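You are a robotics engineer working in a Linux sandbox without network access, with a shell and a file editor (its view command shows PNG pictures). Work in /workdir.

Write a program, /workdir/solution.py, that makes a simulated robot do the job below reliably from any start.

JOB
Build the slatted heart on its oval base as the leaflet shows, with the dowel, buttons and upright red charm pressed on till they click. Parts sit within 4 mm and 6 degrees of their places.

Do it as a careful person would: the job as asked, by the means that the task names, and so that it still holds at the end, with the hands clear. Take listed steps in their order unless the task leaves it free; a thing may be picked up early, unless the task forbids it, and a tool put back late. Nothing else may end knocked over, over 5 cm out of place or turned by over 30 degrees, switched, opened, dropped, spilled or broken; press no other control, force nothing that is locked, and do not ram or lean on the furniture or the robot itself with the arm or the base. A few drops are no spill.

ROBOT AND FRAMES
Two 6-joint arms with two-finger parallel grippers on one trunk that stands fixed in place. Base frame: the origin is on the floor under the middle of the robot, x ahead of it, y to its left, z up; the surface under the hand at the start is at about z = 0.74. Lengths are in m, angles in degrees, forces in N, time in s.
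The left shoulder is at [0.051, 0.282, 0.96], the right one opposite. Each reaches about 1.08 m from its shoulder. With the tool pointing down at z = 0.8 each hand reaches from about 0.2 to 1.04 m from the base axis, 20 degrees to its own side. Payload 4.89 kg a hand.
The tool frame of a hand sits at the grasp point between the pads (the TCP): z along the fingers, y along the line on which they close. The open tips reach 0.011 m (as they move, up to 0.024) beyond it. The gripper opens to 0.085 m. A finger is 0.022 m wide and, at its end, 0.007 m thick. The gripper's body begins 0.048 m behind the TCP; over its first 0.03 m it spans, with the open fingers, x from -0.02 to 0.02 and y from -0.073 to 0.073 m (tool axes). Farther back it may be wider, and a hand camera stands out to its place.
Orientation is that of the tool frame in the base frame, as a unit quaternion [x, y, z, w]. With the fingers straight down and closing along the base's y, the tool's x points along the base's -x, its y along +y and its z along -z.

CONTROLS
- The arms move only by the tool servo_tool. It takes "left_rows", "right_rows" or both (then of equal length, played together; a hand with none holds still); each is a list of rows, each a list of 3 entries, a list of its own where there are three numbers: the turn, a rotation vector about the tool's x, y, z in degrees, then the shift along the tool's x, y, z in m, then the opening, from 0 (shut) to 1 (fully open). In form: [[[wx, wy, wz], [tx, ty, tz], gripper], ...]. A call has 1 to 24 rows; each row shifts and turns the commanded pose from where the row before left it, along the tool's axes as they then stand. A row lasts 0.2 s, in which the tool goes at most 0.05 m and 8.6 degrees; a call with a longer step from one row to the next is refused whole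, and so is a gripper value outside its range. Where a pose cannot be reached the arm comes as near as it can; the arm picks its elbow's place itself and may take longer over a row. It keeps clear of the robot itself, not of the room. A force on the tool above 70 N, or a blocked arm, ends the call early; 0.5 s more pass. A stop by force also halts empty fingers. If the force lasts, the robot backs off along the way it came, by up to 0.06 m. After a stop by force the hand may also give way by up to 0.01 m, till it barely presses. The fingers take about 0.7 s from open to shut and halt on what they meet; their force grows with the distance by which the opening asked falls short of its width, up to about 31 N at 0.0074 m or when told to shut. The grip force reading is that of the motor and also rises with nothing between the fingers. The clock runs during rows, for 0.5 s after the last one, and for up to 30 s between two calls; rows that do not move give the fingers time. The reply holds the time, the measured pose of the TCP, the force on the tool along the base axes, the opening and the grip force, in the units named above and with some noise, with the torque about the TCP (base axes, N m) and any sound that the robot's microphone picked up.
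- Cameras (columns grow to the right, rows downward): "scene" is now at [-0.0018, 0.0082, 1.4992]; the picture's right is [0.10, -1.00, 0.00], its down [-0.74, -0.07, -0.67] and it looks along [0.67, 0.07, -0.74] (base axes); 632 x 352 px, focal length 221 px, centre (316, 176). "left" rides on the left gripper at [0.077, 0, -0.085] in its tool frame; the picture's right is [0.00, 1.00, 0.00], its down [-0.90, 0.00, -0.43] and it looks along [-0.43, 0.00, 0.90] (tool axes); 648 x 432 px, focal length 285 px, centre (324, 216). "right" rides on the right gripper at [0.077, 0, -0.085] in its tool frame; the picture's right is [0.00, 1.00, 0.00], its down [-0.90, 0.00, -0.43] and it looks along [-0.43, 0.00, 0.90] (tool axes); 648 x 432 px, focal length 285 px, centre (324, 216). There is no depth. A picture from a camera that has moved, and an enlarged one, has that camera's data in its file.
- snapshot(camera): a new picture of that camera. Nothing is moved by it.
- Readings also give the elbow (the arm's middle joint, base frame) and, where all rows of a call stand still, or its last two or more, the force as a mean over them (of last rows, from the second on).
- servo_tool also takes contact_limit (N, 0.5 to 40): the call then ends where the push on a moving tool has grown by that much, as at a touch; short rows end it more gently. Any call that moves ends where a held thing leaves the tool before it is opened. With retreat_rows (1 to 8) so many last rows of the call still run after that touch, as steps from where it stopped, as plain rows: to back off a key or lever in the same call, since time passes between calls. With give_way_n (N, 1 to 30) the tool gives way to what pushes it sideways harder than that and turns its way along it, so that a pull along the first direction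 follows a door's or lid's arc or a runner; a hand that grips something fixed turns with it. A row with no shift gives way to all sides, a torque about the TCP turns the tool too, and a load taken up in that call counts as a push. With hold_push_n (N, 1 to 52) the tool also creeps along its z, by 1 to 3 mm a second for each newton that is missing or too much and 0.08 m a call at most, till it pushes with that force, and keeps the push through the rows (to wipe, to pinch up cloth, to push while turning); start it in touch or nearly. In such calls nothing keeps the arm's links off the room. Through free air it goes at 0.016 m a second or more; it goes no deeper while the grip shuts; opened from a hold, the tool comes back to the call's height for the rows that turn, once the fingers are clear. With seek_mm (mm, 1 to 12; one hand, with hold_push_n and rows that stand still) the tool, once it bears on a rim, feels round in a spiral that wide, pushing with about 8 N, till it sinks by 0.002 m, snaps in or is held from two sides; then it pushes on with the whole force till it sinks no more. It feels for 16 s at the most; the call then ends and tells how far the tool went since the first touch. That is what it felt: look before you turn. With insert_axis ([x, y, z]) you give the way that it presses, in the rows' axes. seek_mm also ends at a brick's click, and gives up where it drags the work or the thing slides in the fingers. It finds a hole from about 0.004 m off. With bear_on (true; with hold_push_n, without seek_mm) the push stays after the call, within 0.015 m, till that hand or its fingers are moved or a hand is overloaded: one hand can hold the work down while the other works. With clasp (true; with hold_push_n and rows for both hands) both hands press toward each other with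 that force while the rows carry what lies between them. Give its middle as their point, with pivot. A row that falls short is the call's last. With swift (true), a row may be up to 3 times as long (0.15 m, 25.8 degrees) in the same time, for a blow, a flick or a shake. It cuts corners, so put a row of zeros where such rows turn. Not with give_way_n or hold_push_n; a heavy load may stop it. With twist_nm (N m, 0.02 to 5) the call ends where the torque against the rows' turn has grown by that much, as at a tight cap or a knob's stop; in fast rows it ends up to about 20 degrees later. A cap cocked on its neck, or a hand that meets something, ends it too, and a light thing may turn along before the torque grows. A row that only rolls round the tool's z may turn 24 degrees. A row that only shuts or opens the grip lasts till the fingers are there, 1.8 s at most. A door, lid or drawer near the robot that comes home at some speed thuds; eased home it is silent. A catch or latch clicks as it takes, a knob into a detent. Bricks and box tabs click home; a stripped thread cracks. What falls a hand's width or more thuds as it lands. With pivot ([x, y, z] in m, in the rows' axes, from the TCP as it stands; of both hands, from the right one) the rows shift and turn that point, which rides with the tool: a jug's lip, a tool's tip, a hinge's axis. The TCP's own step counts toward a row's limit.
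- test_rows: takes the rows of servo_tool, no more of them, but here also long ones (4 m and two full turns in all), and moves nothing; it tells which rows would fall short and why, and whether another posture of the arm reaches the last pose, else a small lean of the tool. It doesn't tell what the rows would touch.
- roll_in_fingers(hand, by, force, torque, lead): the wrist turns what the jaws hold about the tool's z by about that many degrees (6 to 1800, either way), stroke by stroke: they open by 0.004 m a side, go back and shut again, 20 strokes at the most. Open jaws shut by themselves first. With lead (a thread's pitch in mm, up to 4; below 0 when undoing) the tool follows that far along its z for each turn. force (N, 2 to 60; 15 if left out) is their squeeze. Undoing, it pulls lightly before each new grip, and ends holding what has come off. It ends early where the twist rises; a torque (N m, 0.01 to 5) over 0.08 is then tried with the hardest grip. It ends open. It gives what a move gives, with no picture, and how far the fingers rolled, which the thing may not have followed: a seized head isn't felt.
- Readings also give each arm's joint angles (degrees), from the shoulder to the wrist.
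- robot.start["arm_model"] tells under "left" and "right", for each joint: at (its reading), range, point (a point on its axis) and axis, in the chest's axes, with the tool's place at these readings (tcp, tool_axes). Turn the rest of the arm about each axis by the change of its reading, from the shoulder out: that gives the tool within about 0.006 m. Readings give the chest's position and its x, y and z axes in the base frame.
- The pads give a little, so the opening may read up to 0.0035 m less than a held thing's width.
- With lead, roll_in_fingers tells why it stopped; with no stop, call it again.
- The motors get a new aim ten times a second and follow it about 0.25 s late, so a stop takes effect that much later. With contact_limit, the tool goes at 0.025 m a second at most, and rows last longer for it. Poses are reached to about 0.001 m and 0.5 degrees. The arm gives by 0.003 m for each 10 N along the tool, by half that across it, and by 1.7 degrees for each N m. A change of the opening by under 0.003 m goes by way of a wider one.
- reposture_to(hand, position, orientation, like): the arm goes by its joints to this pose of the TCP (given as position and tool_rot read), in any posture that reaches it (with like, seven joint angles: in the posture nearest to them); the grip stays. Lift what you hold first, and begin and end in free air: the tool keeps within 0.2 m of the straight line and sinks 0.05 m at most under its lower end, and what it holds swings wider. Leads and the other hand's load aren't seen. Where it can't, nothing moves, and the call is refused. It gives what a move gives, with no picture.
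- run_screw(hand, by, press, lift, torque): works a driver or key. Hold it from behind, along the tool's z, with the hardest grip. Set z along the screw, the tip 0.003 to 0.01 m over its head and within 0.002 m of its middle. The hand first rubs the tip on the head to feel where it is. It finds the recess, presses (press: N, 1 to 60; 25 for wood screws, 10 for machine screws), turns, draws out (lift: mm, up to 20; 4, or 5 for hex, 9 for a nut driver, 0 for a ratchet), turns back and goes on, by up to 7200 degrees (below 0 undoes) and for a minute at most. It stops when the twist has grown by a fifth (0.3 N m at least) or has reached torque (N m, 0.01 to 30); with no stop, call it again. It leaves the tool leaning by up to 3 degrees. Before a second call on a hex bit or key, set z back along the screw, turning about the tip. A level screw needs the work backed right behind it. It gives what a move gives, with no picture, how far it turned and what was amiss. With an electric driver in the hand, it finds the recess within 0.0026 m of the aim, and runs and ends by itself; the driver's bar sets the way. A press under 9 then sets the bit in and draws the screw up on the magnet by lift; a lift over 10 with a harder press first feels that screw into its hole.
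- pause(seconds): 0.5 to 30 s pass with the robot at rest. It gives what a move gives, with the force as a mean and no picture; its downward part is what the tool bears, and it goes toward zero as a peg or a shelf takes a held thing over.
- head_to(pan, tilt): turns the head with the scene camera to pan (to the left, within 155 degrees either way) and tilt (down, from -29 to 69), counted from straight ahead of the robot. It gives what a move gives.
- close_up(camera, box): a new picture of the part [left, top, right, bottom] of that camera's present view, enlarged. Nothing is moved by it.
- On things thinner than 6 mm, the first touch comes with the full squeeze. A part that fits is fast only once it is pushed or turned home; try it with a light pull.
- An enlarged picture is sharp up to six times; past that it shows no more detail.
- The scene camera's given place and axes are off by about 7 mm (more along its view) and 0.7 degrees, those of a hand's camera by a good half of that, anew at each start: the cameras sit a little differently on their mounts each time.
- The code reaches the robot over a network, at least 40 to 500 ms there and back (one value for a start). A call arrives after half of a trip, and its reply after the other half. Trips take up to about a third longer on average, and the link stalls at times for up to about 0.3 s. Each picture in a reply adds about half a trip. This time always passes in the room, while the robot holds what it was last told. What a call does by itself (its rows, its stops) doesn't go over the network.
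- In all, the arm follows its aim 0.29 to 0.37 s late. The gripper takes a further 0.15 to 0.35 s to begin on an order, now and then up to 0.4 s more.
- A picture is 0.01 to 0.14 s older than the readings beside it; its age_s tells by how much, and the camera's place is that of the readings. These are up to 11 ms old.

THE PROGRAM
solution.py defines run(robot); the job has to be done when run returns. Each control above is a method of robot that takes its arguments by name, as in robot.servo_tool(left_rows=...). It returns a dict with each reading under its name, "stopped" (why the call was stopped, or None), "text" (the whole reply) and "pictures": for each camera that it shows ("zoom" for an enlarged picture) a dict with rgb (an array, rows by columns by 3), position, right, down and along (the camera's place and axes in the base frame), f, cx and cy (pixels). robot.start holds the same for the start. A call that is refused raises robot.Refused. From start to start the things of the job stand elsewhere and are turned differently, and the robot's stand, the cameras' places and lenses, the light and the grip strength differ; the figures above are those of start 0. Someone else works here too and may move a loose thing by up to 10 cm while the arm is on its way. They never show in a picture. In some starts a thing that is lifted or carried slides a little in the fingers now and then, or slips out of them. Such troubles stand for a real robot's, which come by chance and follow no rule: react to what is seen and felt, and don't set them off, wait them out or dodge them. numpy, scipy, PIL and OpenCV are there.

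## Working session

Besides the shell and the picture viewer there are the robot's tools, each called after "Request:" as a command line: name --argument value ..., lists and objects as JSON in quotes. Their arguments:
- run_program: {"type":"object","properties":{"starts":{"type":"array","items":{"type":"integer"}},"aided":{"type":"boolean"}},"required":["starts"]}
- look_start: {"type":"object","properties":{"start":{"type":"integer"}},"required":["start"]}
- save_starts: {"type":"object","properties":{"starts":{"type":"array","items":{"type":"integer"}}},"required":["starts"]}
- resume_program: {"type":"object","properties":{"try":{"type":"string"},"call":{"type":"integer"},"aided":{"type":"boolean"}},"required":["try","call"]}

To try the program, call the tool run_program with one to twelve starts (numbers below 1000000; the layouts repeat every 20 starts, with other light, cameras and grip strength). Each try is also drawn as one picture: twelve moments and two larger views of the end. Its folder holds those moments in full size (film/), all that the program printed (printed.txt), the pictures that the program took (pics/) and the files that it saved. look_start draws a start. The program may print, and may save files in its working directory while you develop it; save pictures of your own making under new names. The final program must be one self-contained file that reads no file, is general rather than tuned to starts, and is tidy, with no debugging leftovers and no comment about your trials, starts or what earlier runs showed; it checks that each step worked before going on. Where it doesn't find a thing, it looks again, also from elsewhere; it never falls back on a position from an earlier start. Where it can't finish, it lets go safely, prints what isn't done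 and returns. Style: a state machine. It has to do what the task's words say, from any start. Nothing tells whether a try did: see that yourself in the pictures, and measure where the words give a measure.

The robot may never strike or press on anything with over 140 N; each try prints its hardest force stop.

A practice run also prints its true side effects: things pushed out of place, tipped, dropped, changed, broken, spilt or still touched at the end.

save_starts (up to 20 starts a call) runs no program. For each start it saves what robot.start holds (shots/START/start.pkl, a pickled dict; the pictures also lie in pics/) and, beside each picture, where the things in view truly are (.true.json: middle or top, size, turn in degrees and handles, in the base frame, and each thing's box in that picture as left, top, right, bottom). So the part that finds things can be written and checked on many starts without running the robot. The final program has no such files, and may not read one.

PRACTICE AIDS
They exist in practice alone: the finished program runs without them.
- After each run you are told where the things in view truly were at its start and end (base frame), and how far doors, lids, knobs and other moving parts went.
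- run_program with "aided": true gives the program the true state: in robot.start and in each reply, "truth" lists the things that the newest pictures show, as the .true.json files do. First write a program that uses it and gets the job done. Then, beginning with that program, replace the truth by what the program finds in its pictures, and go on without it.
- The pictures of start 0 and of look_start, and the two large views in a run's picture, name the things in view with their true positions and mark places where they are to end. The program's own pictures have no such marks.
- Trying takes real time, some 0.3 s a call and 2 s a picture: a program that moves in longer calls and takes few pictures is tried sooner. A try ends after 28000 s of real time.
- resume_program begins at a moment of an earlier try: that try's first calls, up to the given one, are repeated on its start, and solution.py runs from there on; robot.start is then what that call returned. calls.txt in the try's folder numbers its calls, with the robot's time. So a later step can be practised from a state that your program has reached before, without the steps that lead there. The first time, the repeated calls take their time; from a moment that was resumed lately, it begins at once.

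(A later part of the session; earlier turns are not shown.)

```bash
cd /workdir; cat dev/src/10_geometry.py dev/src/20_body.py
```

```text
"""Builds the slatted heart in the leaflet's order, as a state machine.

Lengths are in millimetres and angles in degrees; poses are 4 x 4 matrices.
"""
import copy
import enum
import itertools
from dataclasses import dataclass, field

import cv2
import numpy as np
from scipy.spatial.distance import cdist
from scipy.spatial.transform import Rotation

TABLE = 740.0
X, Y, Z = np.eye(3)


class Trouble(Exception):
    """A step did not work out; the state machine decides what follows."""


# ------------------------------------------------------------------ geometry

def shift(*offset):
    pose = np.eye(4)
    pose[:3, 3] = np.hstack(offset)
    return pose


def turn(axis, degrees):
    pose = np.eye(4)
    pose[:3, :3] = Rotation.from_rotvec(np.radians(degrees) * axis).as_matrix()
    return pose


def nudge(step):
    """The pose for a shift followed by a rotation vector, six numbers."""
    return shift(step[:3]) @ turn(np.asarray(step[3:]), 1.0)


def difference(start, end):
    """The six numbers that nudge the first pose into the second."""
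    relative = inverse(start) @ end
    return np.r_[relative[:3, 3], Rotation.from_matrix(relative[:3, :3]).as_rotvec(degrees=True)]


def inverse(pose):
    return np.linalg.inv(pose)


def apply(pose, points):
    return np.asarray(points, float) @ pose[:3, :3].T + pose[:3, 3]


def place(pose):
    return pose[:3, 3]


def heading(pose):
    return np.degrees(np.arctan2(pose[1, 0], pose[0, 0]))


def length(vectors):
    return np.linalg.norm(vectors, axis=-1)


def unit(vectors):
    return vectors / np.maximum(length(vectors), 1e-9)[..., None]


def wrap(angle, period=360.0):
    return (angle + period / 2) % period - period / 2


def flat(x, y, z, yaw=0.0):
    return shift(x, y, z) @ turn(Z, yaw)


def downward(point, side, tilt):
    """A tool pose that points down, its camera toward the side and raised by the tilt."""
    return shift(point) @ turn(Z, side) @ turn(Y, -tilt) @ turn(X, 180)


def straight(start, end, step=45.0, swing=8.0):
    """Poses on the straight way between two poses, without the first."""
    way = difference(start, end)
    count = int(max(1, np.ceil(length(way[:3]) / step), np.ceil(length(way[3:]) / swing)))
    return [start @ nudge(way * k / count) for k in range(1, count + 1)]


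@dataclass
class Box:
    """An obstacle: a box of these half sizes, grown all round by the rounding."""
    pose: np.ndarray
    half: tuple
    rounding: float = 0.0

    def moved(self, pose):
        return Box(pose @ self.pose, self.half, self.rounding)

    @property
    def top(self):
        return self.pose[2, 3] + np.abs(self.pose[2, :3]) @ self.half + self.rounding

    def distance(self, points):
        outside = np.abs((points - place(self.pose)) @ self.pose[:3, :3]) - self.half
        return length(np.maximum(outside, 0)) + np.minimum(outside.max(-1), 0) - self.rounding

    def balls(self):
        """Balls (x, y, z, radius) along the box's edges."""
        ticks = [np.linspace(-h, h, 1 + int(np.ceil(h / 9))) for h in self.half]
        grid = np.array(list(itertools.product(*ticks)))
        on_edge = (np.abs(grid) > np.array(self.half) - 0.01).sum(1) >= 2
        return np.c_[apply(self.pose, grid[on_edge]), np.full(on_edge.sum(), self.rounding)]


def box(x, y, z, rounding=0.0):
    """A box from the ranges that it spans."""
    spans = np.array([x, y, z], float)
    return Box(shift(spans.mean(1)), tuple(np.ptp(spans, axis=1) / 2 - rounding), rounding)


# ------------------------------------------------- the arms' reach and bulk

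HANDS = ("left", "right")
MIRROR = {"left": np.array([1.0, -1.0, 1.0]), "right": np.ones(3)}
SHOULDER = np.array([60.0, -420.0, 960.0])
UPPER_ARM, FOREARM, SIDESTEP, WRIST, TOOL = 425.0, 392.0, 134.0, 100.0, 242.0
JOINT_LOW = np.array([-165.0, -90.0, 10.0, -62.0, -165.0, -171.0])
JOINT_HIGH = np.array([165.0, 108.0, 158.0, 269.0, 165.0, 171.0])
JOINT_COST = np.array([1.6, 1.6, 1.2, 0.9, 0.9, 0.6])
WRIST_STRAIGHT = 14.0
FULL_GAP = 85.0
NOMINAL_MOUNT = shift(77, 0, -85) @ turn(Y, -25.47) @ turn(Z, 90)
TRUNK = [box((-200, 175), (-600, 600), (700, 800)), box((-80, 20), (-50, 50), (800, 1600), 45)]


def fingertip(gap):
    """How far the fingertips reach beyond the grasp point."""
    return np.interp(gap, [0, 17, 26, 34, 43, 51, 60, 68, 77, 85],
                     [24.0, 24.35, 24.0, 23.4, 22.3, 20.95, 19.1, 17.0, 14.1, 11.0])


def joints_for(hand, poses, flipped=False):
    """Joint angles for tool poses; rows of NaN where the arm cannot take the pose."""
    poses = np.reshape(poses, (-1, 4, 4))
    x, z, tcp = (poses[:, :3, k] * MIRROR[hand] for k in (0, 2, 3))
    centre = tcp - TOOL * z - SHOULDER
    sign = -1.0 if flipped else 1.0
    with np.errstate(invalid="ignore"):
        pan = np.arctan2(centre[:, 1], centre[:, 0]) - np.arcsin(SIDESTEP / length(centre[:, :2]))
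        out = np.c_[np.cos(pan), np.sin(pan), np.zeros(len(pan))]
        side = np.cross(Z, out)
        link = sign * unit(np.cross(z, side))
        wrist = centre - WRIST * link
        reach, rise = (wrist * out).sum(1), wrist[:, 2]
        elbow = np.arccos((reach ** 2 + rise ** 2 - UPPER_ARM ** 2 - FOREARM ** 2)
                          / (2 * UPPER_ARM * FOREARM))
        lift = np.arctan2(reach, rise) - np.arctan2(FOREARM * np.sin(elbow),
                                                    UPPER_ARM + FOREARM * np.cos(elbow))
        pitch = lift + elbow - np.arctan2(-link[:, 2], (link * out).sum(1))
        bend = sign * np.arccos(np.clip((z * side).sum(1), -1, 1))
        roll = np.arctan2((np.cross(x, link) * z).sum(1), -(link * x).sum(1))
        joints = np.degrees(np.c_[pan, lift, elbow, pitch, bend, roll])
        joints[:, 3] = wrap(joints[:, 3] - 104) + 104
        usable = ((joints > JOINT_LOW) & (joints < JOINT_HIGH)).all(1)
        usable &= np.abs(joints[:, 4]) > WRIST_STRAIGHT + 3
    joints[~usable] = np.nan
    return joints


def forward(hand, joints):
    """Tool poses and the centres of the balls that stand for the arm's links."""
    pan, lift, elbow, pitch, bend, roll = np.radians(np.reshape(joints, (-1, 6))).T[..., None]
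    out = np.cos(pan) * X + np.sin(pan) * Y
    side = np.cross(Z, out)
    upper = UPPER_ARM * (np.sin(lift) * out + np.cos(lift) * Z)
    lower = FOREARM * (np.sin(lift + elbow) * out + np.cos(lift + elbow) * Z)
    link = np.cos(lift + elbow - pitch) * out - np.sin(lift + elbow - pitch) * Z
    z = np.cos(bend) * side + np.sin(bend) * np.cross(side, link)
    x = -np.cos(roll) * link - np.sin(roll) * np.cross(z, link)
    wrist = SHOULDER + upper + lower + SIDESTEP * side
    centre = wrist + WRIST * link
    balls = [SHOULDER + 138 * side + k * upper for k in np.linspace(0, 1, 7)]
    balls += [SHOULDER + 7 * side + upper + k * lower for k in np.linspace(0, 1, 9)]
    balls += [wrist - k * side for k in (150, 85, 42)]
    balls += [wrist + k * link for k in (-25, 15, 55)]
    balls += [centre + k * z for k in (-25, 10, 45, 80)]
    mirror = MIRROR[hand]
    poses = np.tile(np.eye(4), (len(pan), 1, 1))
    poses[:, :3, 0], poses[:, :3, 2] = x * mirror, z * mirror
    poses[:, :3, 1] = np.cross(z * mirror, x * mirror)
    poses[:, :3, 3] = (centre + TOOL * z) * mirror
    return poses, np.stack(balls, 1) * mirror


LINK_RADII = np.array([72] + [62] * 5 + [72] * 2 + [52] * 8 + [47] * 6 + [43] * 4, float)
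UPPER_LINKS, FOREARM_LINKS = 7, 16


def finger_balls(gap):
    """Balls (x, y, z, radius) that stand for the two fingers, in the tool's frame."""
    tip, balls = fingertip(gap), []
    for side in (-1, 1):
        pad = gap / 2
        balls += [(x, side * (pad + 3.5), tip - z, 3.5)
                  for x in (-7.5, -2.5, 2.5, 7.5) for z in (3.5, 9, 15, 22, 32)]
        balls += [(x, side * (pad + y), tip, 0) for x in (-11, 11) for y in (0, 7)]
        balls += [(x, side * (pad + 7), tip - z, 6) for x in (-3, 3) for z in (12, 19, 27)]
    return np.array(balls)


def hand_balls(gap):
    """Balls that stand for the finger links, the gripper's body and the camera."""
    balls = [(0, y, -68, 20) for y in (-24, 0, 24)] + [(0, 0, -102, 39), (0, 0, -130, 41)]
    balls += [(82, y, -96, 17) for y in (-4, 4)] + [(56, 0, -111, 12)]
    balls += [(-42, 0, z, 15) for z in (-84, -104)]
    for side in (-1, 1):
        root = np.array([0, side * (gap / 2 + 10), fingertip(gap) - 41])
        knee = np.array([0, side * (gap / 2 + 26), fingertip(gap) - 52])
        elbow = np.array([0, side * (55 + gap / 12), -68 - gap / 6])
        ways = ((root, (0, side * 13, -62), 9, 10), (knee, elbow, 4, 11), (root, knee, 4, 10),
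                (elbow, (0, side * 30, -88), 4, 13))
        for start, end, wide, radius in ways:
            for point in np.linspace(start, end, 3):
                balls += [(x, point[1], point[2], radius) for x in (-wide, wide)]
    return np.array(balls, float)


def carried(poses, balls):
    return np.einsum("nij,kj->nki", poses[:, :3, :3], balls[:, :3]) + poses[:, None, :3, 3]


def room_around(points, radii, boxes):
    """For each set of balls, the least distance to any of the boxes; exact up to 40 mm."""
    room = np.full(len(points), 40.0)
    if not boxes:
        return room
    poses, half = np.array([piece.pose for piece in boxes]), np.array([piece.half for piece in boxes])
    reach = (np.abs(poses[:, :3, :3]) @ half[..., None])[..., 0] + [[piece.rounding + 40] for piece in boxes]
    low, high = (points - radii[:, None]).min(1), (points + radii[:, None]).max(1)
    near = ((low[:, None] < poses[:, :3, 3] + reach) & (high[:, None] > poses[:, :3, 3] - reach)).all(2)
    for k in np.flatnonzero(near.any(0)):
        sets = near[:, k]
        room[sets] = np.minimum(room[sets], (boxes[k].distance(points[sets]) - radii).min(1))
    return room


class Space:
    """The room that one arm has among the obstacles, with what it holds."""

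    def __init__(self, hand, gap, boxes, other_arm, load=()):
        self.hand, self.gap, self.boxes, self.other_arm = hand, gap, boxes, other_arm
        self.fence = None
        self.fingers, self.body = finger_balls(gap), hand_balls(gap)
        self.load = np.vstack([np.zeros((0, 4))] + [piece.balls() for piece in load])

    def room(self, joints, fingers_meet=None):
        """Least clearance in each posture; the fingers count against the given boxes only."""
        poses, links = forward(self.hand, joints)
        body = carried(poses, self.body)
        small = np.vstack([self.fingers, self.load])
        tips = carried(poses, small)
        bulk = np.concatenate([links[:, UPPER_LINKS:], body], 1)
        radii = np.r_[LINK_RADII[UPPER_LINKS:], self.body[:, 3]]
        table = box((100, 2000), (-2000, 2000), (0, TABLE))
        rooms = [room_around(links[:, UPPER_LINKS:], LINK_RADII[UPPER_LINKS:] + 6,
                             self.boxes + TRUNK + [table]),
                 room_around(links[:, :UPPER_LINKS], LINK_RADII[:UPPER_LINKS], TRUNK[1:]),
                 room_around(body, self.body[:, 3] + 3, self.boxes + TRUNK + [table]),
                 room_around(tips, small[:, 3],
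                             self.boxes + TRUNK + [table] if fingers_meet is None else fingers_meet)]
        whole = np.concatenate([links[:, :UPPER_LINKS], bulk, tips[:, ::3]], 1)
        sizes = np.r_[LINK_RADII[:UPPER_LINKS], radii, small[::3, 3]]
        apart = cdist(whole.reshape(-1, 3), self.other_arm[:, :3]) - self.other_arm[:, 3]
        rooms.append((apart.min(1).reshape(len(poses), -1) - sizes).min(1))
        first = len(LINK_RADII)
        own = length(whole[:, first:, None] - links[:, None, :FOREARM_LINKS]) - LINK_RADII[:FOREARM_LINKS]
        rooms.append((own.min(2) - sizes[first:]).min(1))
        return np.min(rooms, 0)

    def between(self, start, end, step):
        count = int(np.ceil((np.abs(end - start) * JOINT_COST).max() / step)) + 1
        return np.linspace(start, end, max(count, 2))

    def route(self, start, goal, margin=14.0):
        """Postures that lead from start to goal by straight joint moves, or None."""
        ends = np.array([start, goal])
        scant = np.minimum(self.room(ends) - 1, margin)

        def free(a, b):
            way = self.between(a, b, 1.6)
            points = forward(self.hand, way)[0][:, :3, 3]
            if self.fence is not None and ((points < self.fence[0]) | (points > self.fence[1])).any():
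                return False
            away = np.abs((way[:, None] - ends) * JOINT_COST).max(2)
            wanted = np.minimum(margin, (scant + 0.8 * np.maximum(away - 2, 0)).min(1))
            return all((self.room(way[k::4]) >= wanted[k::4]).all() for k in range(min(4, len(way))))

        if free(start, goal):
            return [start, goal]
        rises = [[self.raised(end, rise) for end in ends] for rise in (50, 110, 180, 260)]
        for above_start, above_goal in rises:
            for via in ([above_start], [above_goal], [above_start, above_goal]):
                path = [start] + via + [goal]
                if not np.isnan(via).any() and all(map(free, path, path[1:])):
                    return path
        return self.search(start, goal, free)

    def raised(self, joints, rise):
        pose = shift(-0.3 * rise, 0, rise) @ forward(self.hand, joints)[0][0]
        return joints_for(self.hand, pose, joints[4] < 0)[0]

    @staticmethod
    def search(start, goal, free):
        """Grows a tree from either end till the two meet, then cuts the corners."""
        dice = np.random.default_rng(1)
        low = np.maximum(np.minimum(start, goal) - 40, JOINT_LOW)
        high = np.minimum(np.maximum(start, goal) + 40, JOINT_HIGH)
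        trees = [[start]], [[goal]]
        for attempt in range(400):
            grown, other = trees[attempt % 2], trees[1 - attempt % 2]
            aim = dice.uniform(low, high)
            branch = min(grown, key=lambda path: length((path[-1] - aim) * JOINT_COST))
            step = aim - branch[-1]
            tip = branch[-1] + step * min(1, dice.uniform(8, 45) / length(step * JOINT_COST))
            if abs(tip[4]) < WRIST_STRAIGHT + 3 or not free(branch[-1], tip):
                continue
            grown.append(branch + [tip])
            nearest = min(other, key=lambda path: length((path[-1] - tip) * JOINT_COST))
            if free(tip, nearest[-1]):
                path = (grown[-1] + nearest[::-1])[::1 - 2 * (attempt % 2)]
                short = [0]
                while short[-1] < len(path) - 1:
                    ahead = range(len(path) - 1, short[-1] + 1, -1)
                    short.append(next((k for k in ahead if free(path[short[-1]], path[k])), short[-1] + 1))
                return [path[k] for k in short]
        return None
```

```bash
cd /workdir; cat dev/src/25_shapes.py dev/src/30_vision.py
```

```text
# ------------------------------------------------ shapes, as a camera sees them

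def circle(radius, x=0.0, y=0.0, start=0.0, end=360.0, count=32):
    angles = np.radians(np.linspace(start, end, count, endpoint=end - start != 360))
    return np.c_[x + radius * np.cos(angles), y + radius * np.sin(angles)]


def rectangle(x, y):
    return np.array([(x[0], y[0]), (x[1], y[0]), (x[1], y[1]), (x[0], y[1])], float)


def mirrored(right_half):
    right_half = np.array(right_half, float)
    return np.vstack([right_half, right_half[right_half[:, 0] > 0][::-1] * (-1, 1)])


def at_height(outline, z):
    return np.c_[outline, np.full(len(outline), float(z))]


def sides_of(ring):
    return np.stack([ring, np.roll(ring, -1, 0)], 1)


class Prism:
    """An outline drawn out along z."""

    def __init__(self, outline, bottom, top):
        self.faces = np.array([at_height(outline, bottom), at_height(outline, top)])
        low, high = map(sides_of, self.faces)
        self.walls = np.concatenate([low, high[:, ::-1]], 1)
        self.edges = np.vstack([low, high, np.stack(self.faces, 1)])
        self.points = np.vstack(self.faces)

    def draw(self, canvas, project, value):
        """Paints the shape and returns the edges that may lie on its outline."""
        for face in project(self.faces):
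            cv2.fillPoly(canvas, [face], value, shift=3)
        for wall in project(self.walls):
            cv2.fillConvexPoly(canvas, wall, value, shift=3)
        return self.edges


class Lump:
    """The convex hull of some points."""

    def __init__(self, points):
        self.points = np.array(points, float)

    def draw(self, canvas, project, value):
        pixels = project(self.points)
        hull = cv2.convexHull(pixels, returnPoints=False)[:, 0]
        cv2.fillConvexPoly(canvas, pixels[hull], value, shift=3)
        return sides_of(self.points[hull])


class Wire:
    """Edges that always show."""

    def __init__(self, edges):
        self.edges = np.array(edges, float)
        self.points = self.edges.reshape(-1, 3)

    def draw(self, canvas, project, value):
        return self.edges


def turned(profile, x=0.0, y=0.0, count=40):
    """A convex shape of revolution from its (radius, height) profile."""
    return Lump(np.vstack([at_height(circle(radius, x, y, count=count), z) for radius, z in profile]))


def block(x, y, z):
    return Lump(list(itertools.product(x, y, z)))


@dataclass
class Layer:
    """Shapes of one colour. Later layers of a list hide earlier ones."""
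    shapes: list
    pose: np.ndarray = field(default_factory=lambda: np.eye(4))
    counts: bool = True

    def moved(self, pose, counts=True):
        return Layer(self.shapes, pose @ self.pose, self.counts and counts)


def points_of(layers):
    return np.vstack([apply(layer.pose, shape.points) for layer in layers for shape in layer.shapes])


# ------------------------------------------------------------------ pictures

def window_around(camera, lens, points, border):
    """The part [left, top, right, bottom] of a camera's picture that shows the points."""
    size = np.array(lens["rgb"].shape[1::-1])
    seen = apply(inverse(camera), np.reshape(points, (-1, 3)))
    depth = np.maximum(seen[:, 2:], 40)
    pixels = (lens["cx"], lens["cy"]) + lens["f"] * seen[:, :2] / depth
    low = np.clip((pixels - lens["f"] * border / depth).min(0), 0, size)
    high = np.clip((pixels + lens["f"] * border / depth).max(0), 0, size)
    half = size / 2 * np.clip(((high - low) / size).max(), 1 / 6, 1)
    middle = np.clip((low + high) / 2, half, size - half)
    return [int(round(edge)) for edge in (*(middle - half), *(middle + half))]


class View:
    """A picture with the pose of the tool whose camera took it."""

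    def __init__(self, picture, tool, mount, gap):
        self.rgb = np.asarray(picture["rgb"], np.float32)
        self.size = np.array(self.rgb.shape[1::-1])
        self.f, self.centre = picture["f"], np.array([picture["cx"], picture["cy"]]) - 0.5
        self.tool, self.camera, self.gap = tool, tool @ mount, gap

    def cropped(self, low, high):
        """The same camera with another frame; it has no picture."""
        part = copy.copy(self)
        part.rgb, part.size, part.centre = None, high - low, self.centre - low
        return part

    def depth(self, points):
        return (points - place(self.camera)) @ self.camera[:3, 2]

    def project(self, points):
        seen = (points - place(self.camera)) @ self.camera[:3, :3]
        return self.centre + self.f * seen[..., :2] / np.maximum(seen[..., 2:], 10)

    def on_level(self, pixels, height):
        """Where the pixels' rays meet a level plane."""
        slopes = (np.asarray(pixels, float) - self.centre) / self.f
        rays = np.concatenate([slopes, np.ones_like(slopes[..., :1])], -1) @ self.camera[:3, :3].T
        return place(self.camera) + rays * (height - self.camera[2, 3]) / rays[..., 2:]


def draw(view, layers, pose):
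    """A map of which layer shows where, at twice the picture's size, and each layer's edges."""
    canvas = np.zeros(2 * view.size[::-1], np.uint8)
    edges = []
    for number, layer in enumerate(layers, 1):
        def project(points, world=pose @ layer.pose):
            return np.clip(16 * view.project(apply(world, points)) + 4, -3e5, 3e5).round().astype(np.int32)
        found = np.vstack([shape.draw(canvas, project, number) for shape in layer.shapes])
        edges.append(apply(layer.pose, found))
    return canvas, edges


def draw_balls(view, balls, canvas):
    scale = len(canvas) / view.size[1]
    for pixel, depth, radius in zip(view.project(balls[:, :3]), view.depth(balls[:, :3]), balls[:, 3]):
        if depth > radius + 10 and np.abs(pixel).max() < 5000:
            centre = tuple(int(v) for v in pixel * scale)
            cv2.circle(canvas, centre, int(scale * view.f * radius / depth), 255, -1)
    return canvas


def gripper_cover(view):
    """Where the camera's own gripper hides the scene, at twice the picture's size."""
    tip, shapes = fingertip(view.gap), [block((-14, 14), (-30, 30), (-80, -47))]
    for side in (-1, 1):
        pad = side * (view.gap / 2 + np.array([-0.6, 7.7, 14.0]))
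        shapes += [block((-11.6, 11.6), pad[:2], (tip - 39, tip + 0.6)),
                   block((-9, 9), pad[1:], (tip - 42, tip - 2.5))]
    canvas = draw(view, [Layer(shapes)], view.tool)[0] * np.uint8(255)
    balls = hand_balls(view.gap)
    balls = balls[balls[:, 0] < 30] + (0, 0, 0, 1.5)
    return draw_balls(view, np.c_[apply(view.tool, balls[:, :3]), balls[:, 3]], canvas)


def gripper_edges(gap):
    """The edges of the pads and the palm that the hand's own camera sees."""
    pad = np.array([[(-11, 0, -35), (-11, 0, -6)], [(-6, 0, 0), (6, 0, 0)],
                    [(10.4, 1, -2.7), (10.4, 5.5, -2.7)], [(11, 6.6, -34), (11, 6.6, -14)],
                    [(11, 1.5, -34), (11, 1.5, -5)], [(11, 2.5, -37.5), (11, 5.5, -37.5)],
                    [(-11, 0.5, -37.4), (-11, 2.5, -37.4)]]) + (0, gap / 2 + 0.08, fingertip(gap))
    palm = np.array([[(10.17, 8.5, -48.6), (10.17, 15.5, -48.6)]])
    edges = np.vstack([pad, palm]) if gap > 40 else pad
    return [Layer([Wire(np.vstack([edges, edges * (1, -1, 1)]))])]


def pick_out(image, pixels):
    """The image's values at these places."""
    where = np.ascontiguousarray(pixels, np.float32).reshape(len(pixels), -1, 2)
    values = cv2.remap(image, where, None, cv2.INTER_LINEAR, borderMode=cv2.BORDER_REPLICATE)
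    return values.reshape(np.shape(pixels)[:-1] + image.shape[2:])


def outline_samples(view, layers, pose, cover):
    """Points of the model on outlines that show in the picture, with their normals there."""
    canvas, edges = draw(view, layers, pose)
    if cover is not None:
        canvas = np.maximum(canvas, cover)
    points, normals = [np.zeros((0, 3))], [np.zeros((0, 2))]
    for number, (layer, ends) in enumerate(zip(layers, edges), 1):
        ends = ends[(view.depth(apply(pose, ends)) > 30).all(1)]
        if not layer.counts or not len(ends):
            continue
        along = np.diff(view.project(apply(pose, ends)), axis=1)[:, 0]
        marks = np.r_[0, np.cumsum(length(along))]
        steps = np.arange(1.5, marks[-1], 3.0)
        edge = np.searchsorted(marks, steps) - 1
        share = (steps - marks[edge]) / (marks[edge + 1] - marks[edge])
        point = ends[edge, 0] + share[:, None] * (ends[edge, 1] - ends[edge, 0])
        normal = unit(along[edge])[:, ::-1] * (1, -1)
        pixel = view.project(apply(pose, point))
        inside = ((pixel > 3) & (pixel < view.size - 4)).all(1)
        point, normal, pixel = point[inside], normal[inside], pixel[inside]
        near, far = (canvas[tuple((2 * pixel + 1 + side * normal).astype(int).T[::-1])] for side in (-2, 2))
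        shows = (np.maximum(near, far) == number) & (near != far)
        if isinstance(layer.shapes[0], Wire):
            shows = np.maximum(near, far) < number
        points.append(point[shows])
        normals.append((normal * np.where(far > near, -1, 1)[:, None])[shows])
    return np.vstack(points), np.vstack(normals)


def best_offset(view, pixels, normals, radius):
    """The shift in the picture that lays the outline best on edges."""
    step = max(1.0, radius / 14)
    blurred = cv2.GaussianBlur(view.rgb, (0, 0), step)
    thin = max(1, len(pixels) // 200)
    ticks = np.arange(-radius, radius + 0.1, step)
    offsets = np.array(list(itertools.product(ticks, ticks)))
    spots = pixels[::thin, None] + offsets
    across = step * normals[::thin, None]
    contrast = length(pick_out(blurred, spots + across) - pick_out(blurred, spots - across))
    worth = np.sqrt(np.minimum(contrast, 60)).mean(0)
    return offsets[np.argmax(worth * (1 - 0.1 * (length(offsets) / radius) ** 2))]


def nearest_edges(image, pixels, normals, radius):
    """How far along each normal the likeliest edge lies, and its contrast."""
    ticks = np.arange(-np.ceil(radius) - 2, np.ceil(radius) + 3)
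    spots = pixels[:, None] + ticks[:, None] * normals[:, None]
    sideways = 1.5 * normals[:, None, ::-1] * (1, -1)
    profile = sum(pick_out(image, spots + k * sideways) for k in (-1, 0, 1)) / 3
    slope = length(profile[:, 2:] - profile[:, :-2])
    before, peak, after = slope[:, :-2], slope[:, 1:-1], slope[:, 2:]
    worth = np.sqrt(peak) * ((peak >= before) & (peak > after)) * np.exp(-0.7 * (ticks[2:-2] / radius) ** 2)
    best = np.arange(len(pixels)), worth.argmax(1)
    fine = (after - before)[best] / np.maximum(2 * (2 * peak - before - after)[best], 1e-6)
    found = worth[best] > 0
    return ticks[2:-2][best[1]] + np.where(found, fine, 0), peak[best] * found


@dataclass
class Fit:
    pose: np.ndarray
    support: float
    doubt: np.ndarray


def fit(sights, guess, spread, search=0.0, reach=1.5):
    """Moves a model till its outlines lie on the edges in some pictures.

    Each sight is (view, layers, cover). The spread says how far the pose may be from the
    guess, along and about the model's own axes. The result's support is the share of the
    outline that lies on edges, its doubt the remaining uncertainty along the same axes.
    """
    images = [cv2.GaussianBlur(view.rgb, (0, 0), 0.9) for view, _, _ in sights]
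    stiffness = np.diag(1 / np.maximum(np.asarray(spread, float), 1e-3) ** 2)
    pose, result = guess, Fit(guess, 0.0, np.asarray(spread, float))
    rounds = [None] * (search > 0) + [reach, reach, reach / 2, reach / 2, 0.45, 0.3, 0.3]
    for radius in rounds:
        rows, misses, contrasts, limits = [], [], [], []
        for (view, layers, cover), image in zip(sights, images):
            points, normals = outline_samples(view, layers, pose, cover)
            if len(points) < 12:
                continue
            world = apply(pose, points)
            pixels, scale = view.project(world), view.f / view.depth(world)
            limit = max(2.0, (radius or search) * np.median(scale))
            if radius is None:
                miss = normals @ best_offset(view, pixels, normals, limit)
                contrast, limit = np.full(len(miss), 20.0), 1000.0
            else:
                miss, contrast = nearest_edges(image, pixels, normals, limit)
            outward = np.c_[normals, -(normals * (pixels - view.centre)).sum(1) / view.f] * scale[:, None]
            outward = outward @ view.camera[:3, :3].T @ pose[:3, :3]
            rows.append(np.c_[outward, np.radians(np.cross(points, outward))])
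            misses.append(miss)
            contrasts.append(contrast)
            limits.append(np.full(len(miss), limit))
        if not rows:
            return Fit(guess, 0.0, result.doubt)
        rows = np.vstack(rows)
        miss, contrast, limit = map(np.concatenate, (misses, contrasts, limits))
        step = np.zeros(6)
        for tolerance in (1.0, 0.6, 0.4, 0.3):
            weight = np.clip((contrast - 2) / 12, 0, 1) / (1 + ((miss - rows @ step) / (tolerance * limit)) ** 2) ** 2
            weight *= 0.5 / np.minimum(limit / 2, 4)
            normal_matrix = rows.T @ (rows * weight[:, None]) + stiffness
            step = np.linalg.solve(normal_matrix, rows.T @ (weight * miss) - stiffness @ difference(guess, pose))
        pose = pose @ nudge(step)
        on_edge = (contrast > 4) & (np.abs(miss - rows @ step) < 0.6 * limit)
        result = Fit(pose, float(on_edge.mean()), np.sqrt(np.diag(np.linalg.inv(normal_matrix))))
    return result
```

```bash
cd /workdir; cat dev/src/35_parts.py dev/src/37_spotting.py dev/src/38_scene.py
```

```text
# ------------------------------------------------------------------ the parts
# A part's z axis points away from the face that it lies on; y is its "up" in the heart.

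@dataclass
class Grip:
    """The tool's pose in a part's frame, the width between the pads there, and a penalty."""
    pose: np.ndarray
    width: float
    cost: float = 0.0


def grip(tip, side, tilt, width, cost=0.0, offset=0.0):
    """A grip with the shut fingertips at a point, the pads slid sideways by the offset."""
    return Grip(downward(tip, side, tilt) @ shift(offset, 0, -fingertip(width)), width, cost)


def low_grips(y, width, sides, tilts, above=1.3, offsets=(0,), x=0.0, cost=0.0):
    """Grips whose fingertips end this far above the face that the part lies on."""
    return [grip((x, y, above + (10 - offset * np.sign(tilt)) * np.sin(np.radians(abs(tilt)))), side, tilt, width,
                 cost + abs(tilt) / 5 + abs(offset) / 2, -offset)
            for side in sides for tilt in tilts for offset in offsets]


@dataclass(eq=False)
class Kind:
    """How a kind of thing looks, what room it takes and how it can be held."""
    name: str
    colour: str
    layers: list
    bulk: list
    grips: list = ()
    period: float = 360.0
    count: int = 1

    @property
    def round(self):
        return self.period < 45

    @property
    def spins(self):
        """The turns about z that leave it looking the same."""
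        return [turn(Z, angle) for angle in np.arange(0, 360, self.period)]


@dataclass(eq=False)
class Thing:
    kind: Kind
    pose: np.ndarray
    quality: float = 1.0

    def boxes(self):
        return [piece.moved(self.pose) for piece in self.kind.bulk]

    def layers(self, counts=True):
        return [layer.moved(self.pose, counts) for layer in self.kind.layers]


def rims(*rings):
    return Layer([Wire(np.vstack([sides_of(ring) for ring in rings]))])


def square(half, z):
    return at_height(rectangle((-half, half), (-half, half)), z)


def oval(inset, z):
    return at_height(circle(1, count=64) * (87.7 - inset, 63.5 - inset), z)


def lump(*rings):
    return Lump(np.vstack(rings))


def peg(x, y, bottom, top):
    return turned([(2.95, bottom), (2.95, top - 1.4), (1.7, top)], x, y, count=16)


def slat(name, right_half, pieces, held, extras=()):
    """A slat, its origin between the holes. Held lists the places (x, lowest y, highest y)
    where the pads can span it; between the rails they can reach past its back."""
    holes = rims(*(at_height(circle(3.6, x, count=20), SLAT) for x in (-PEG_X, PEG_X)))
    grips = []
    for x, *span in held:
        across = np.mean(span), np.ptp(span), (0, 180)
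        grips += low_grips(*across, (0,), -DEEP_GRIP, (0,) if x else (0, -2, 2, -4, 4), x, abs(x) / 12)
        grips += low_grips(*across, (-12, 12), -DEEP_GRIP, x=x, cost=2 + abs(x) / 12)
        grips += [] if x else low_grips(*across, (0, -10, 10, -22, 22), 0.8, cost=SHALLOW_COST)
    return Kind(f"{name} slat", name, [Layer([Prism(mirrored(right_half), 0, SLAT)]), holes, *extras],
                [box((-half, half), span, (0, SLAT)) for half, span in pieces], grips)


SLAT, FRAME_DEPTH, PEG_LENGTH, PEG_X, CHARM_X = 6.0, 18.0, 14.0, 27.0, 70.0
DEEP_GRIP, SHALLOW_COST = 4.0, 25.0
PEG_ROWS = (-60.4, -26.5, 12.5, 56.4)
DOWEL_LENGTH, COLLAR_TOP, FOOT, BEAD_HEIGHT = 199.0, 20.2, 14.3, 23.0

BASE = Kind("oval base", "black",
            [Layer([lump(oval(0, 0), oval(0, 6.9), oval(2.6, 9.5)), lump(oval(6.4, 8), oval(6.4, 16.3), oval(9.2, 19))]),
             rims(square(7.4, 19))],
            [box((-x, x), (-y, y), (0, 19), 3) for x, y in ((88, 24), (80, 41), (66, 55), (42, 64))], period=180)
ROD = Layer([lump(square(4.95, 20), square(4.95, 197.7), square(3.5, DOWEL_LENGTH)),
             lump(square(10.9, 14.5), square(10.9, 18.3), square(9, COLLAR_TOP))])
DOWEL = Kind("dowel", "black", [Layer([lump(square(6.9, 0), square(6.9, 14.5)), *ROD.shapes])],
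             [box((-5, 5), (-5, 5), (20, DOWEL_LENGTH)), box((-11, 11), (-11, 11), (0, 20))],
             [grip((0, 0, 75), 0, tilt, 10, cost, -3) for tilt, cost in ((-45, 0), (-55, 2), (-39, 2))], period=90)
STAND = Kind("base with its dowel", "black", [BASE.layers[0], ROD.moved(shift(0, 0, 5))],
             BASE.bulk + [piece.moved(shift(0, 0, 5)) for piece in DOWEL.bulk],
             [grip((0, 0, 172), side, tilt, 10, abs(tilt) / 15) for side in (0, 90) for tilt in (0, -20, -40)], period=180)
BEAD = Kind("bead", "wood",
            [Layer([turned([(np.sqrt(15 ** 2 - z ** 2), 11.5 + z) for z in np.linspace(-11.5, 11.5, 9)])]),
             rims(at_height(circle(7.5), BEAD_HEIGHT))],
            [box((-14.5, 14.5), (-14.5, 14.5), (0, BEAD_HEIGHT), 10)],
            [Grip(downward((0, 0, 11.5), 0, tilt) @ shift(4 * np.sign(tilt), 0, -17.5), 29, cost)
             for tilt, cost in ((56, 0), (-40, 1), (-48, 2), (64, 3))], period=15, count=3)
FRAME = Kind("frame", "wood",
             [Layer([Prism(mirrored([(0, -45.3), (20.1, -45.3), (20.1, -70.3), (33.9, -70.3),
                                     (33.9, 70.3), (20.1, 70.3), (20.1, 14.6), (0, 14.6)]), 0, FRAME_DEPTH)]),
              Layer([peg(x, y, FRAME_DEPTH, FRAME_DEPTH + PEG_LENGTH) for x in (-PEG_X, PEG_X) for y in PEG_ROWS])],
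             [box((-34, 34), (-70.5, 70.5), (0, FRAME_DEPTH))]
             + [box((x - 3, x + 3), (-63.5, 59.5), (FRAME_DEPTH, FRAME_DEPTH + PEG_LENGTH)) for x in (-PEG_X, PEG_X)],
             low_grips(-10, 68, (-90,), (0, 12, 24, -12), above=3) + low_grips(-10, 68, (90,), (0, -12), above=3))
BLACK = slat("black", [(102.6, -19.3), *circle(50.2, 52, -17, 10, 128, 13), (12.6, 15), (6, 7.6), (0, -1)],
             [(103, (-19.5, 10)), (88, (10, 33))], [(0, -19.3, 13.5), (-52, -19.3, 33.2), (52, -19.3, 33.2)])
PURPLE = slat("purple", [(99.3, -15.3), (103, 0), (103.8, 15.4)], [(104, (-15.5, 15.5))],
              [(x, -15.3, 15.4) for x in (0, -44, 44)], [Layer([peg(CHARM_X, 0, SLAT, PEG_LENGTH)])])
BLUE = slat("blue", [(75.6, -13.7), (87.1, 0), (96.1, 14)], [(96, (-14, 14))], [(x, -13.7, 14) for x in (0, -44, 44)])
WHITE = slat("white", [(0, -49.1), (67.3, 11.5)], [(67, (-9, 11.5)), (44, (-29, -9)), (22, (-49, -29))], [(0, -49.1, 11.5)])
BUTTON = Kind("button", "wood",
              [Layer([turned([(7.5, 0), (7.95, 0.7), (7.95, 8.2), (7.3, 10.3), (5.6, 12.0), (3, 12.9)])])],
              [box((-8, 8), (-8, 8), (0, 13), 5)],
              low_grips(0, 16, (0,), (0, 12, 22, -15, -28), offsets=(0, 4, -4)), period=15, count=8)
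CHARM = Kind("charm", "red",
             [Layer([Prism(mirrored([(0, -14.7), (1.2, -14.3), *circle(8.5, 8.4, 6.5, -42, 150, 14), (0, 9)]), 0, 13)])],
             [box((-17, 17), (-2, 15), (0, 13), 5), box((-9, 9), (-15, 0), (0, 13), 5)],
             low_grips(6.5, 34, (-90, 90), (0, 12, 22, -15, -28), offsets=(0, 4, -4)))
HOLDER = Kind("dowel holder", "wood", [Layer([lump(square(19.8, 0), square(19.8, 12.3))])],
              [box((-20, 20), (-20, 20), (0, 12.5))], period=90)
TRAY = Kind("tray", "green", [Layer([block((-139.7, 139.7), (-159.7, 159.7), (1, 16.3))])],
            [box((-140, 140), (-160, 160), (0, 5))]
            + [box(span, (-160, 160), (0, 17)) for span in ((-140, -134), (134, 140))]
            + [box((-140, 140), span, (0, 17)) for span in ((-160, -154), (154, 160))], period=180, count=2)
RAIL_SPANS = [((x - 4, x + 4), (-145, 145 if abs(x) < 50 else 80), (5, 13)) for x in (-75, -17, 17, 75)]
RAILS = Kind("rails", "wood", [Layer([block(*spans) for spans in RAIL_SPANS])], [box(*spans) for spans in RAIL_SPANS])
LEAFLET = Kind("leaflet", "white", [Layer([Lump([(x, y, z) for x in (-210, 210) for y, z in ((-95, 0), (58, 265))])])],
               [Box(shift(0, -18, 132) @ turn(X, -30), (214, 6, 156)), box((-214, 214), (-95, 100), (0, 8)),
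                box((-214, 214), (0, 100), (0, 160))])
SLATS = (WHITE, BLUE, PURPLE, BLACK)
PARTS = (BASE, FRAME, *SLATS, CHARM, BEAD, BUTTON)
PEG_ENDS = Layer([peg(x, 0, SLAT, PEG_LENGTH) for x in (-PEG_X, PEG_X)])


@dataclass(eq=False)
class Seat:
    """Where a part belongs on its host. It comes in against its own axis and is engaged
    for the last stretch of the travel; a push of more than the force means that it has stopped."""
    kind: Kind
    host: Kind
    pose: np.ndarray
    axis: np.ndarray
    travel: float
    force: float
    clicks: bool = False

    @property
    def in_front(self):
        return self.host in (FRAME, PURPLE)

    @property
    def contacts(self):
        """The points of the part that meet the host first."""
        if self.kind in SLATS:
            return [(-PEG_X, 0, 0), (PEG_X, 0, 0)]
        return [(0, -45, 9) if self.kind is FRAME else (0, 0, 0)]

    def out(self, host_pose, distance):
        """The part's pose at this distance before its seat."""
        return host_pose @ self.pose @ shift(distance * self.axis)


FRAME_SEAT = Seat(FRAME, STAND, shift(0, 9, 214) @ turn(X, 90), Y, 35, 5)
LEAFLET_ORDER = [
    Seat(DOWEL, BASE, shift(0, 0, 5), Z, 14, 12, clicks=True),
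    *(Seat(BEAD, STAND, shift(0, 0, 25.6 + k * BEAD_HEIGHT), Z, 178.4 - k * BEAD_HEIGHT, 4) for k in range(3)),
    FRAME_SEAT,
    *(Seat(kind, FRAME, shift(0, y, FRAME_DEPTH), Z, PEG_LENGTH, 5) for kind, y in zip(SLATS, PEG_ROWS)),
    *(Seat(BUTTON, FRAME, shift(x, y, FRAME_DEPTH + SLAT), Z, 8, 25, clicks=True)
      for y in PEG_ROWS[::-1] for x in (-PEG_X, PEG_X)),
    Seat(CHARM, PURPLE, shift(CHARM_X, 0, SLAT), Z, 8, 25, clicks=True)]
STEADYING_GRIPS = [Grip(shift(0, y, FRAME_DEPTH - 2 - 10 * np.cos(np.radians(lean))) @ turn(X, 90 - lean)
                        @ turn(Z, side) @ shift(0, 0, -fingertip(68)), 68, cost)
                   for y, lean, cost in ((-12, 35, 0), (-12, 45, 1), (0, 25, 3), (20, 16, 8)) for side in (90, -90)]


def finished_heart(stand):
    """All parts in their places on a stand with this pose."""
    things = [Thing(STAND, stand)]
    for seat in LEAFLET_ORDER[1:]:
        host = next(thing for thing in things if thing.kind is seat.host)
        things.append(Thing(seat.kind, host.pose @ seat.pose))
    return things


# ----------------------------------------------- spotting things by their colour

def colour_masks(view, hidden):
    """Which pixels have which of the parts' colours, judged against the table's grey."""
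    logs = np.log(cv2.GaussianBlur(view.rgb, (0, 0), 0.7) + 3)
    tint, light = logs[..., ::2] - logs[..., 1:2], logs.mean(2)
    bright = ~hidden & (light > np.percentile(light[~hidden], 30))
    samples = tint[bright][::29]
    closeness = np.exp(-(cdist(samples[::11], samples) / 0.025) ** 2)
    grey = np.average(samples, 0, closeness[np.argmax(closeness.sum(1) / (1 + 4 * length(samples[::11])))])
    red, blue = (tint - grey).transpose(2, 0, 1)
    around = cv2.medianBlur((40 * light).astype(np.uint8), 101) / 40
    level = np.median(light[bright & (length(tint - grey) < 0.04)])
    return {"green": (red < -0.055) & (blue < -0.05),
            "wood": (red - blue > 0.16) & (red > 0.03) & (red < 0.45),
            "red": red > 0.6,
            "blue": (blue - red > 0.33) & (red < -0.08),
            "purple": (red > 0.08) & (red < 0.6) & (blue > 0.27),
            "black": (light < level - 0.7) & (np.abs(red) < 0.15) & (blue > -0.05) & (blue < 0.25),
            "white": (light > np.maximum(around, level - 0.04) + 0.14) & (np.abs(red) < 0.07) & (np.abs(blue) < 0.11)}


def silhouette(view, layers, pose=np.eye(4)):
    """How much of each pixel the layers cover."""
    canvas = (draw(view, layers, pose)[0] > 0).astype(np.float32)
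    return cv2.resize(canvas, tuple(view.size), interpolation=cv2.INTER_AREA)


def best_match(view, signal, window, kind, poses):
    """Slides the kind's silhouettes over a window of the signal, which is 1 on its colour,
    -1 on others and 0 where unknown. Returns the best match's quality and pose."""
    best = (-1.0, None)
    corners = points_of(kind.layers)
    for pose in poses:
        pixels = view.project(apply(pose, corners))
        low, high = np.floor(pixels.min(0)).astype(int) - 4, np.ceil(pixels.max(0)).astype(int) + 5
        if (high - low > view.size).any():
            continue
        shape = silhouette(view.cropped(low, high), kind.layers, pose)
        kernel = shape - 0.8 * (cv2.dilate(shape, np.ones((7, 7))) - cv2.dilate(shape, np.ones((3, 3))))
        play = np.maximum(window[1] - window[0] - (high - low), 0) // 2 + 6 + (high - low) // 6
        first = (window[0] + window[1] - (high - low)) // 2 - play
        part = cv2.warpAffine(signal, np.c_[np.eye(2), -first], tuple(high - low + 2 * play))
        _, score, _, at = cv2.minMaxLoc(cv2.matchTemplate(part, kernel, cv2.TM_CCORR))
        if score / np.abs(kernel).sum() > best[0]:
            middle = apply(pose, corners.mean(0))
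            moved = view.on_level(view.project(middle) + first + at - low, middle[2])
            best = score / np.abs(kernel).sum(), shift(moved - middle) @ pose
    return best


def spot(view, mask, hidden, zone, kinds, level):
    """Explains the blobs of one colour that lie in the zone by things of these kinds."""
    signal = np.where(hidden, 0, np.where(mask, 1, -1)).astype(np.float32)
    labels = cv2.connectedComponents((mask & ~hidden).astype(np.uint8))[1]
    sizes = np.bincount(labels.ravel())
    inside = np.bincount(labels[zone], minlength=len(sizes))
    found = []
    for label in np.flatnonzero((inside >= np.maximum(12, 0.6 * sizes))[1:]) + 1:
        pixels = np.argwhere(labels == label)[:, ::-1]
        for kind in kinds:
            corners = points_of(kind.layers)
            for _ in range(kind.count):
                pixels = pixels[signal[tuple(pixels.T[::-1])] > 0]
                if len(pixels) < 12:
                    break
                middle = view.on_level(pixels.mean(0), TABLE + 5 + corners[:, 2].mean())
                poses = [flat(*middle[:2], level(kind, middle), yaw) @ shift(-corners.mean(0) * (1, 1, 0))
                         for yaw in np.arange(0, kind.period, 15 if kind.round else 6)]
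                area = silhouette(view, kind.layers, poses[0]).sum()
                if view.depth(middle) < 100 or not 0.45 * area < len(pixels) < 6 * area:
                    break
                quality, pose = best_match(view, signal, (pixels.min(0), pixels.max(0)), kind, poses)
                if quality < (0.7 if kind.round else 0.55):
                    break
                signal[cv2.dilate(silhouette(view, kind.layers, pose), np.ones((3, 3))) > 0.1] = 0
                found.append(Thing(kind, pose, quality))
    return found


def find_trays(looks):
    """The trays that the pictures show, from right to left; a look is (view, cover)."""
    sights, spotted = [], []
    for view, cover in looks:
        hidden = cover[::2, ::2] > 0
        green = colour_masks(view, hidden)["green"].astype(np.uint8)
        green = cv2.morphologyEx(cv2.morphologyEx(green, cv2.MORPH_OPEN, np.ones((3, 3))), cv2.MORPH_CLOSE, np.ones((9, 9)))
        cv2.drawContours(green, cv2.findContours(green, cv2.RETR_EXTERNAL, cv2.CHAIN_APPROX_SIMPLE)[0], -1, 1, -1)
        spotted += spot(view, green > 0, hidden, ~hidden, [TRAY], lambda kind, point: TABLE)
        painted = copy.copy(view)
        painted.rgb = np.dstack([60 * green] * 3).astype(np.float32)
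        sights.append((painted, TRAY.layers, cover))
    trays = []
    for tray in sorted(spotted, key=lambda thing: -thing.quality):
        if all(length(place(tray.pose) - place(other.pose)) > 200 for other in trays):
            pose = fit(sights, tray.pose, (10, 10, 0.1, 0.1, 0.1, 4), reach=8).pose
            trays.append(Thing(TRAY, flat(*place(pose)[:2], TABLE, heading(pose) % 180 - 180)))
    return sorted(trays[:2], key=lambda tray: tray.pose[1, 3])


def find_leaflet(looks, middle):
    """Tries places for the leaflet behind the middle of the trays; returns the best fit."""
    corners = points_of(LEAFLET.layers)[[0, 1, 3, 2]]
    outline = np.vstack([np.linspace(a, b, 14)[1:-1] for a, b in sides_of(corners)])
    poses = np.array([flat(middle[0] + x, middle[1] + y, TABLE, yaw) for x in range(260, 440, 8)
                      for y in range(-160, 161, 8) for yaw in range(-111, -68, 3)])
    points = [carried(poses, corners.mean(0) + (outline - corners.mean(0)) * grown) for grown in (0.975, 1.025)]
    worth = np.zeros(len(poses))
    for view, cover in looks:
        light = np.log(cv2.GaussianBlur(view.rgb.mean(2), (0, 0), 1.5) + 3)
        light[cover[::2, ::2] > 0] = light[[0, -1]] = light[:, [0, -1]] = np.nan
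        inner, outer = (pick_out(light, view.project(ring)) for ring in points)
        worth += np.nansum(np.clip(inner - outer, -0.1, 0.15), 1)
    sights = [(view, LEAFLET.layers, cover) for view, cover in looks]
    return max((fit(sights, poses[k], (20, 20, 0.1, 0.1, 0.1, 4), reach=10) for k in np.argsort(-worth)[:12:4]),
               key=lambda found: found.support)


# ------------------------------------------------------ what is known of the table

class Scene:
    """The trays, the leaflet, the loose parts and the parts that are built in."""

    def __init__(self, trays, leaflet):
        self.trays, self.leaflet = trays, Thing(LEAFLET, leaflet)
        self.rails = Thing(RAILS, trays[1].pose)
        self.loose, self.built, self.dowel_in_holder = [], [], True
        corners = np.vstack([points_of(tray.layers()) for tray in trays])
        self.low, self.high = corners.min(0)[:2], corners.max(0)[:2]
        self.zone = np.array([self.low - (50, 230), self.high + (190, 110)])
        self.walls = [box((-500, 2000), (-2000, min(-610, self.low[1] - 270)), (0, 2000)),
                      box((leaflet[0, 3] + 170, 2000), (-2000, 2000), (0, 2000))]

    def all(self, kind):
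        return [thing for thing in self.loose if thing.kind is kind]

    def find_built(self, kind):
        return next((thing for thing in self.built if thing.kind is kind), None)

    def host(self, seat):
        return self.find_built(seat.host) or self.all(seat.host)[0]

    def riders(self, host):
        """The host and the parts that move with it."""
        if host.kind is BASE:
            return [host]
        return self.built if host.kind is STAND else self.built[self.built.index(self.find_built(FRAME)):]

    def displace(self, host, pose):
        change = pose @ inverse(host.pose)
        for thing in self.riders(host):
            thing.pose = change @ thing.pose

    @staticmethod
    def shown(things, trusted):
        """The layers of parts that are built together, seen from the front. Slats and beads
        have some play, so their outlines count only if they are named as trusted."""
        layers = []
        for thing in things:
            layers += thing.layers(thing in trusted or thing.kind is BUTTON and trusted[0].kind is FRAME)
            if thing.kind in SLATS:
                layers.append(PEG_ENDS.moved(thing.pose, trusted[0].kind is FRAME))
        return layers

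    def build_in(self, seat):
        host = self.host(seat)
        if seat.kind is DOWEL:
            host.kind = STAND
        else:
            self.built.append(Thing(seat.kind, host.pose @ seat.pose))

    def with_heart(self, built, loose):
        """The same table with other parts on it, for planning ahead."""
        other = copy.copy(self)
        other.built, other.loose = built, loose
        return other

    def level(self, kind, point):
        """The height of what a thing of this kind would lie on there."""
        for tray in self.trays:
            if (np.abs(apply(inverse(tray.pose), point)[:2]) < (137, 157)).all():
                return TABLE + (13 if tray is self.trays[1] and kind in (*SLATS, FRAME) else 5)
        return TABLE

    def obstacles(self, without=()):
        things = [*self.trays, self.rails, self.leaflet, *self.loose, *self.built]
        return self.walls + [piece for thing in things if thing not in without for piece in thing.boxes()]

    def covers(self, view, things):
        layers = [layer for thing in things for layer in thing.layers()]
        return cv2.dilate(silhouette(view, layers), np.ones((5, 5))) > 0.2

    def update(self, view, cover):
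        """Takes in a picture from above: drops what is plainly gone, adds what shows."""
        masks = colour_masks(view, cover[::2, ::2] > 0)
        hidden = (cover[::2, ::2] > 0) | self.covers(view, [self.leaflet, *self.built])
        ground = view.on_level(np.indices(view.size).T, TABLE + 10)
        zone = ((ground[..., :2] > self.zone[0]) & (ground[..., :2] < self.zone[1])).all(2)
        zone &= (length(ground - place(view.camera)) < 760) & (view.depth(ground) > 0)
        clear = zone & ~hidden & ~self.covers(view, self.all(DOWEL))
        clear[:12] = clear[-12:] = clear[:, :12] = clear[:, -12:] = False
        glare = (view.rgb.min(2) > 248)[zone].mean() > 0.3 if zone.any() else True
        for thing in [] if glare else list(self.loose):
            shape = silhouette(view, thing.layers()) > 0.6
            if shape.any() and clear[shape].mean() > 0.9 and masks[thing.kind.colour][shape].mean() < 0.25:
                self.loose.remove(thing)
        for kinds in ((BASE, BLACK), (WHITE,), (BLUE,), (PURPLE,), (CHARM,), (FRAME, HOLDER), (BEAD, BUTTON)):
            if FRAME in kinds:
                hidden |= self.covers(view, [self.rails, *self.all(PURPLE)]) | masks["black"]
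            if BEAD in kinds:
                hidden |= self.covers(view, self.all(FRAME) + self.all(HOLDER))
            wanted = [kind for kind in kinds if self.still_needed(kind)]
            for thing in spot(view, masks[kinds[0].colour], hidden, zone, wanted, self.level):
                self.add(thing)

    def still_needed(self, kind):
        if kind is BASE and self.all(STAND) + self.built:
            return 0
        return kind.count - sum(thing.kind is kind for thing in self.built)

    def add(self, thing):
        """Notes a sighting, unless a larger or better one stands for the same thing."""
        def overlap(small, large):
            middle = apply(small.pose, small.kind.bulk[0].pose[:3, 3])
            return min(piece.distance(middle) for piece in large.boxes()) < 4

        rivals = [other for other in self.loose if other.kind is thing.kind and thing.kind.count == 1
                  or other.kind.colour == thing.kind.colour and (overlap(thing, other) or overlap(other, thing))]
        if all((rival.kind.round, -rival.quality) > (thing.kind.round, -thing.quality) for rival in rivals):
            self.loose = [other for other in self.loose if other not in rivals] + [thing]
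            if thing.kind is HOLDER and self.dowel_in_holder:
                self.loose = [other for other in self.loose if other.kind is not DOWEL] + [Thing(DOWEL, thing.pose)]
```

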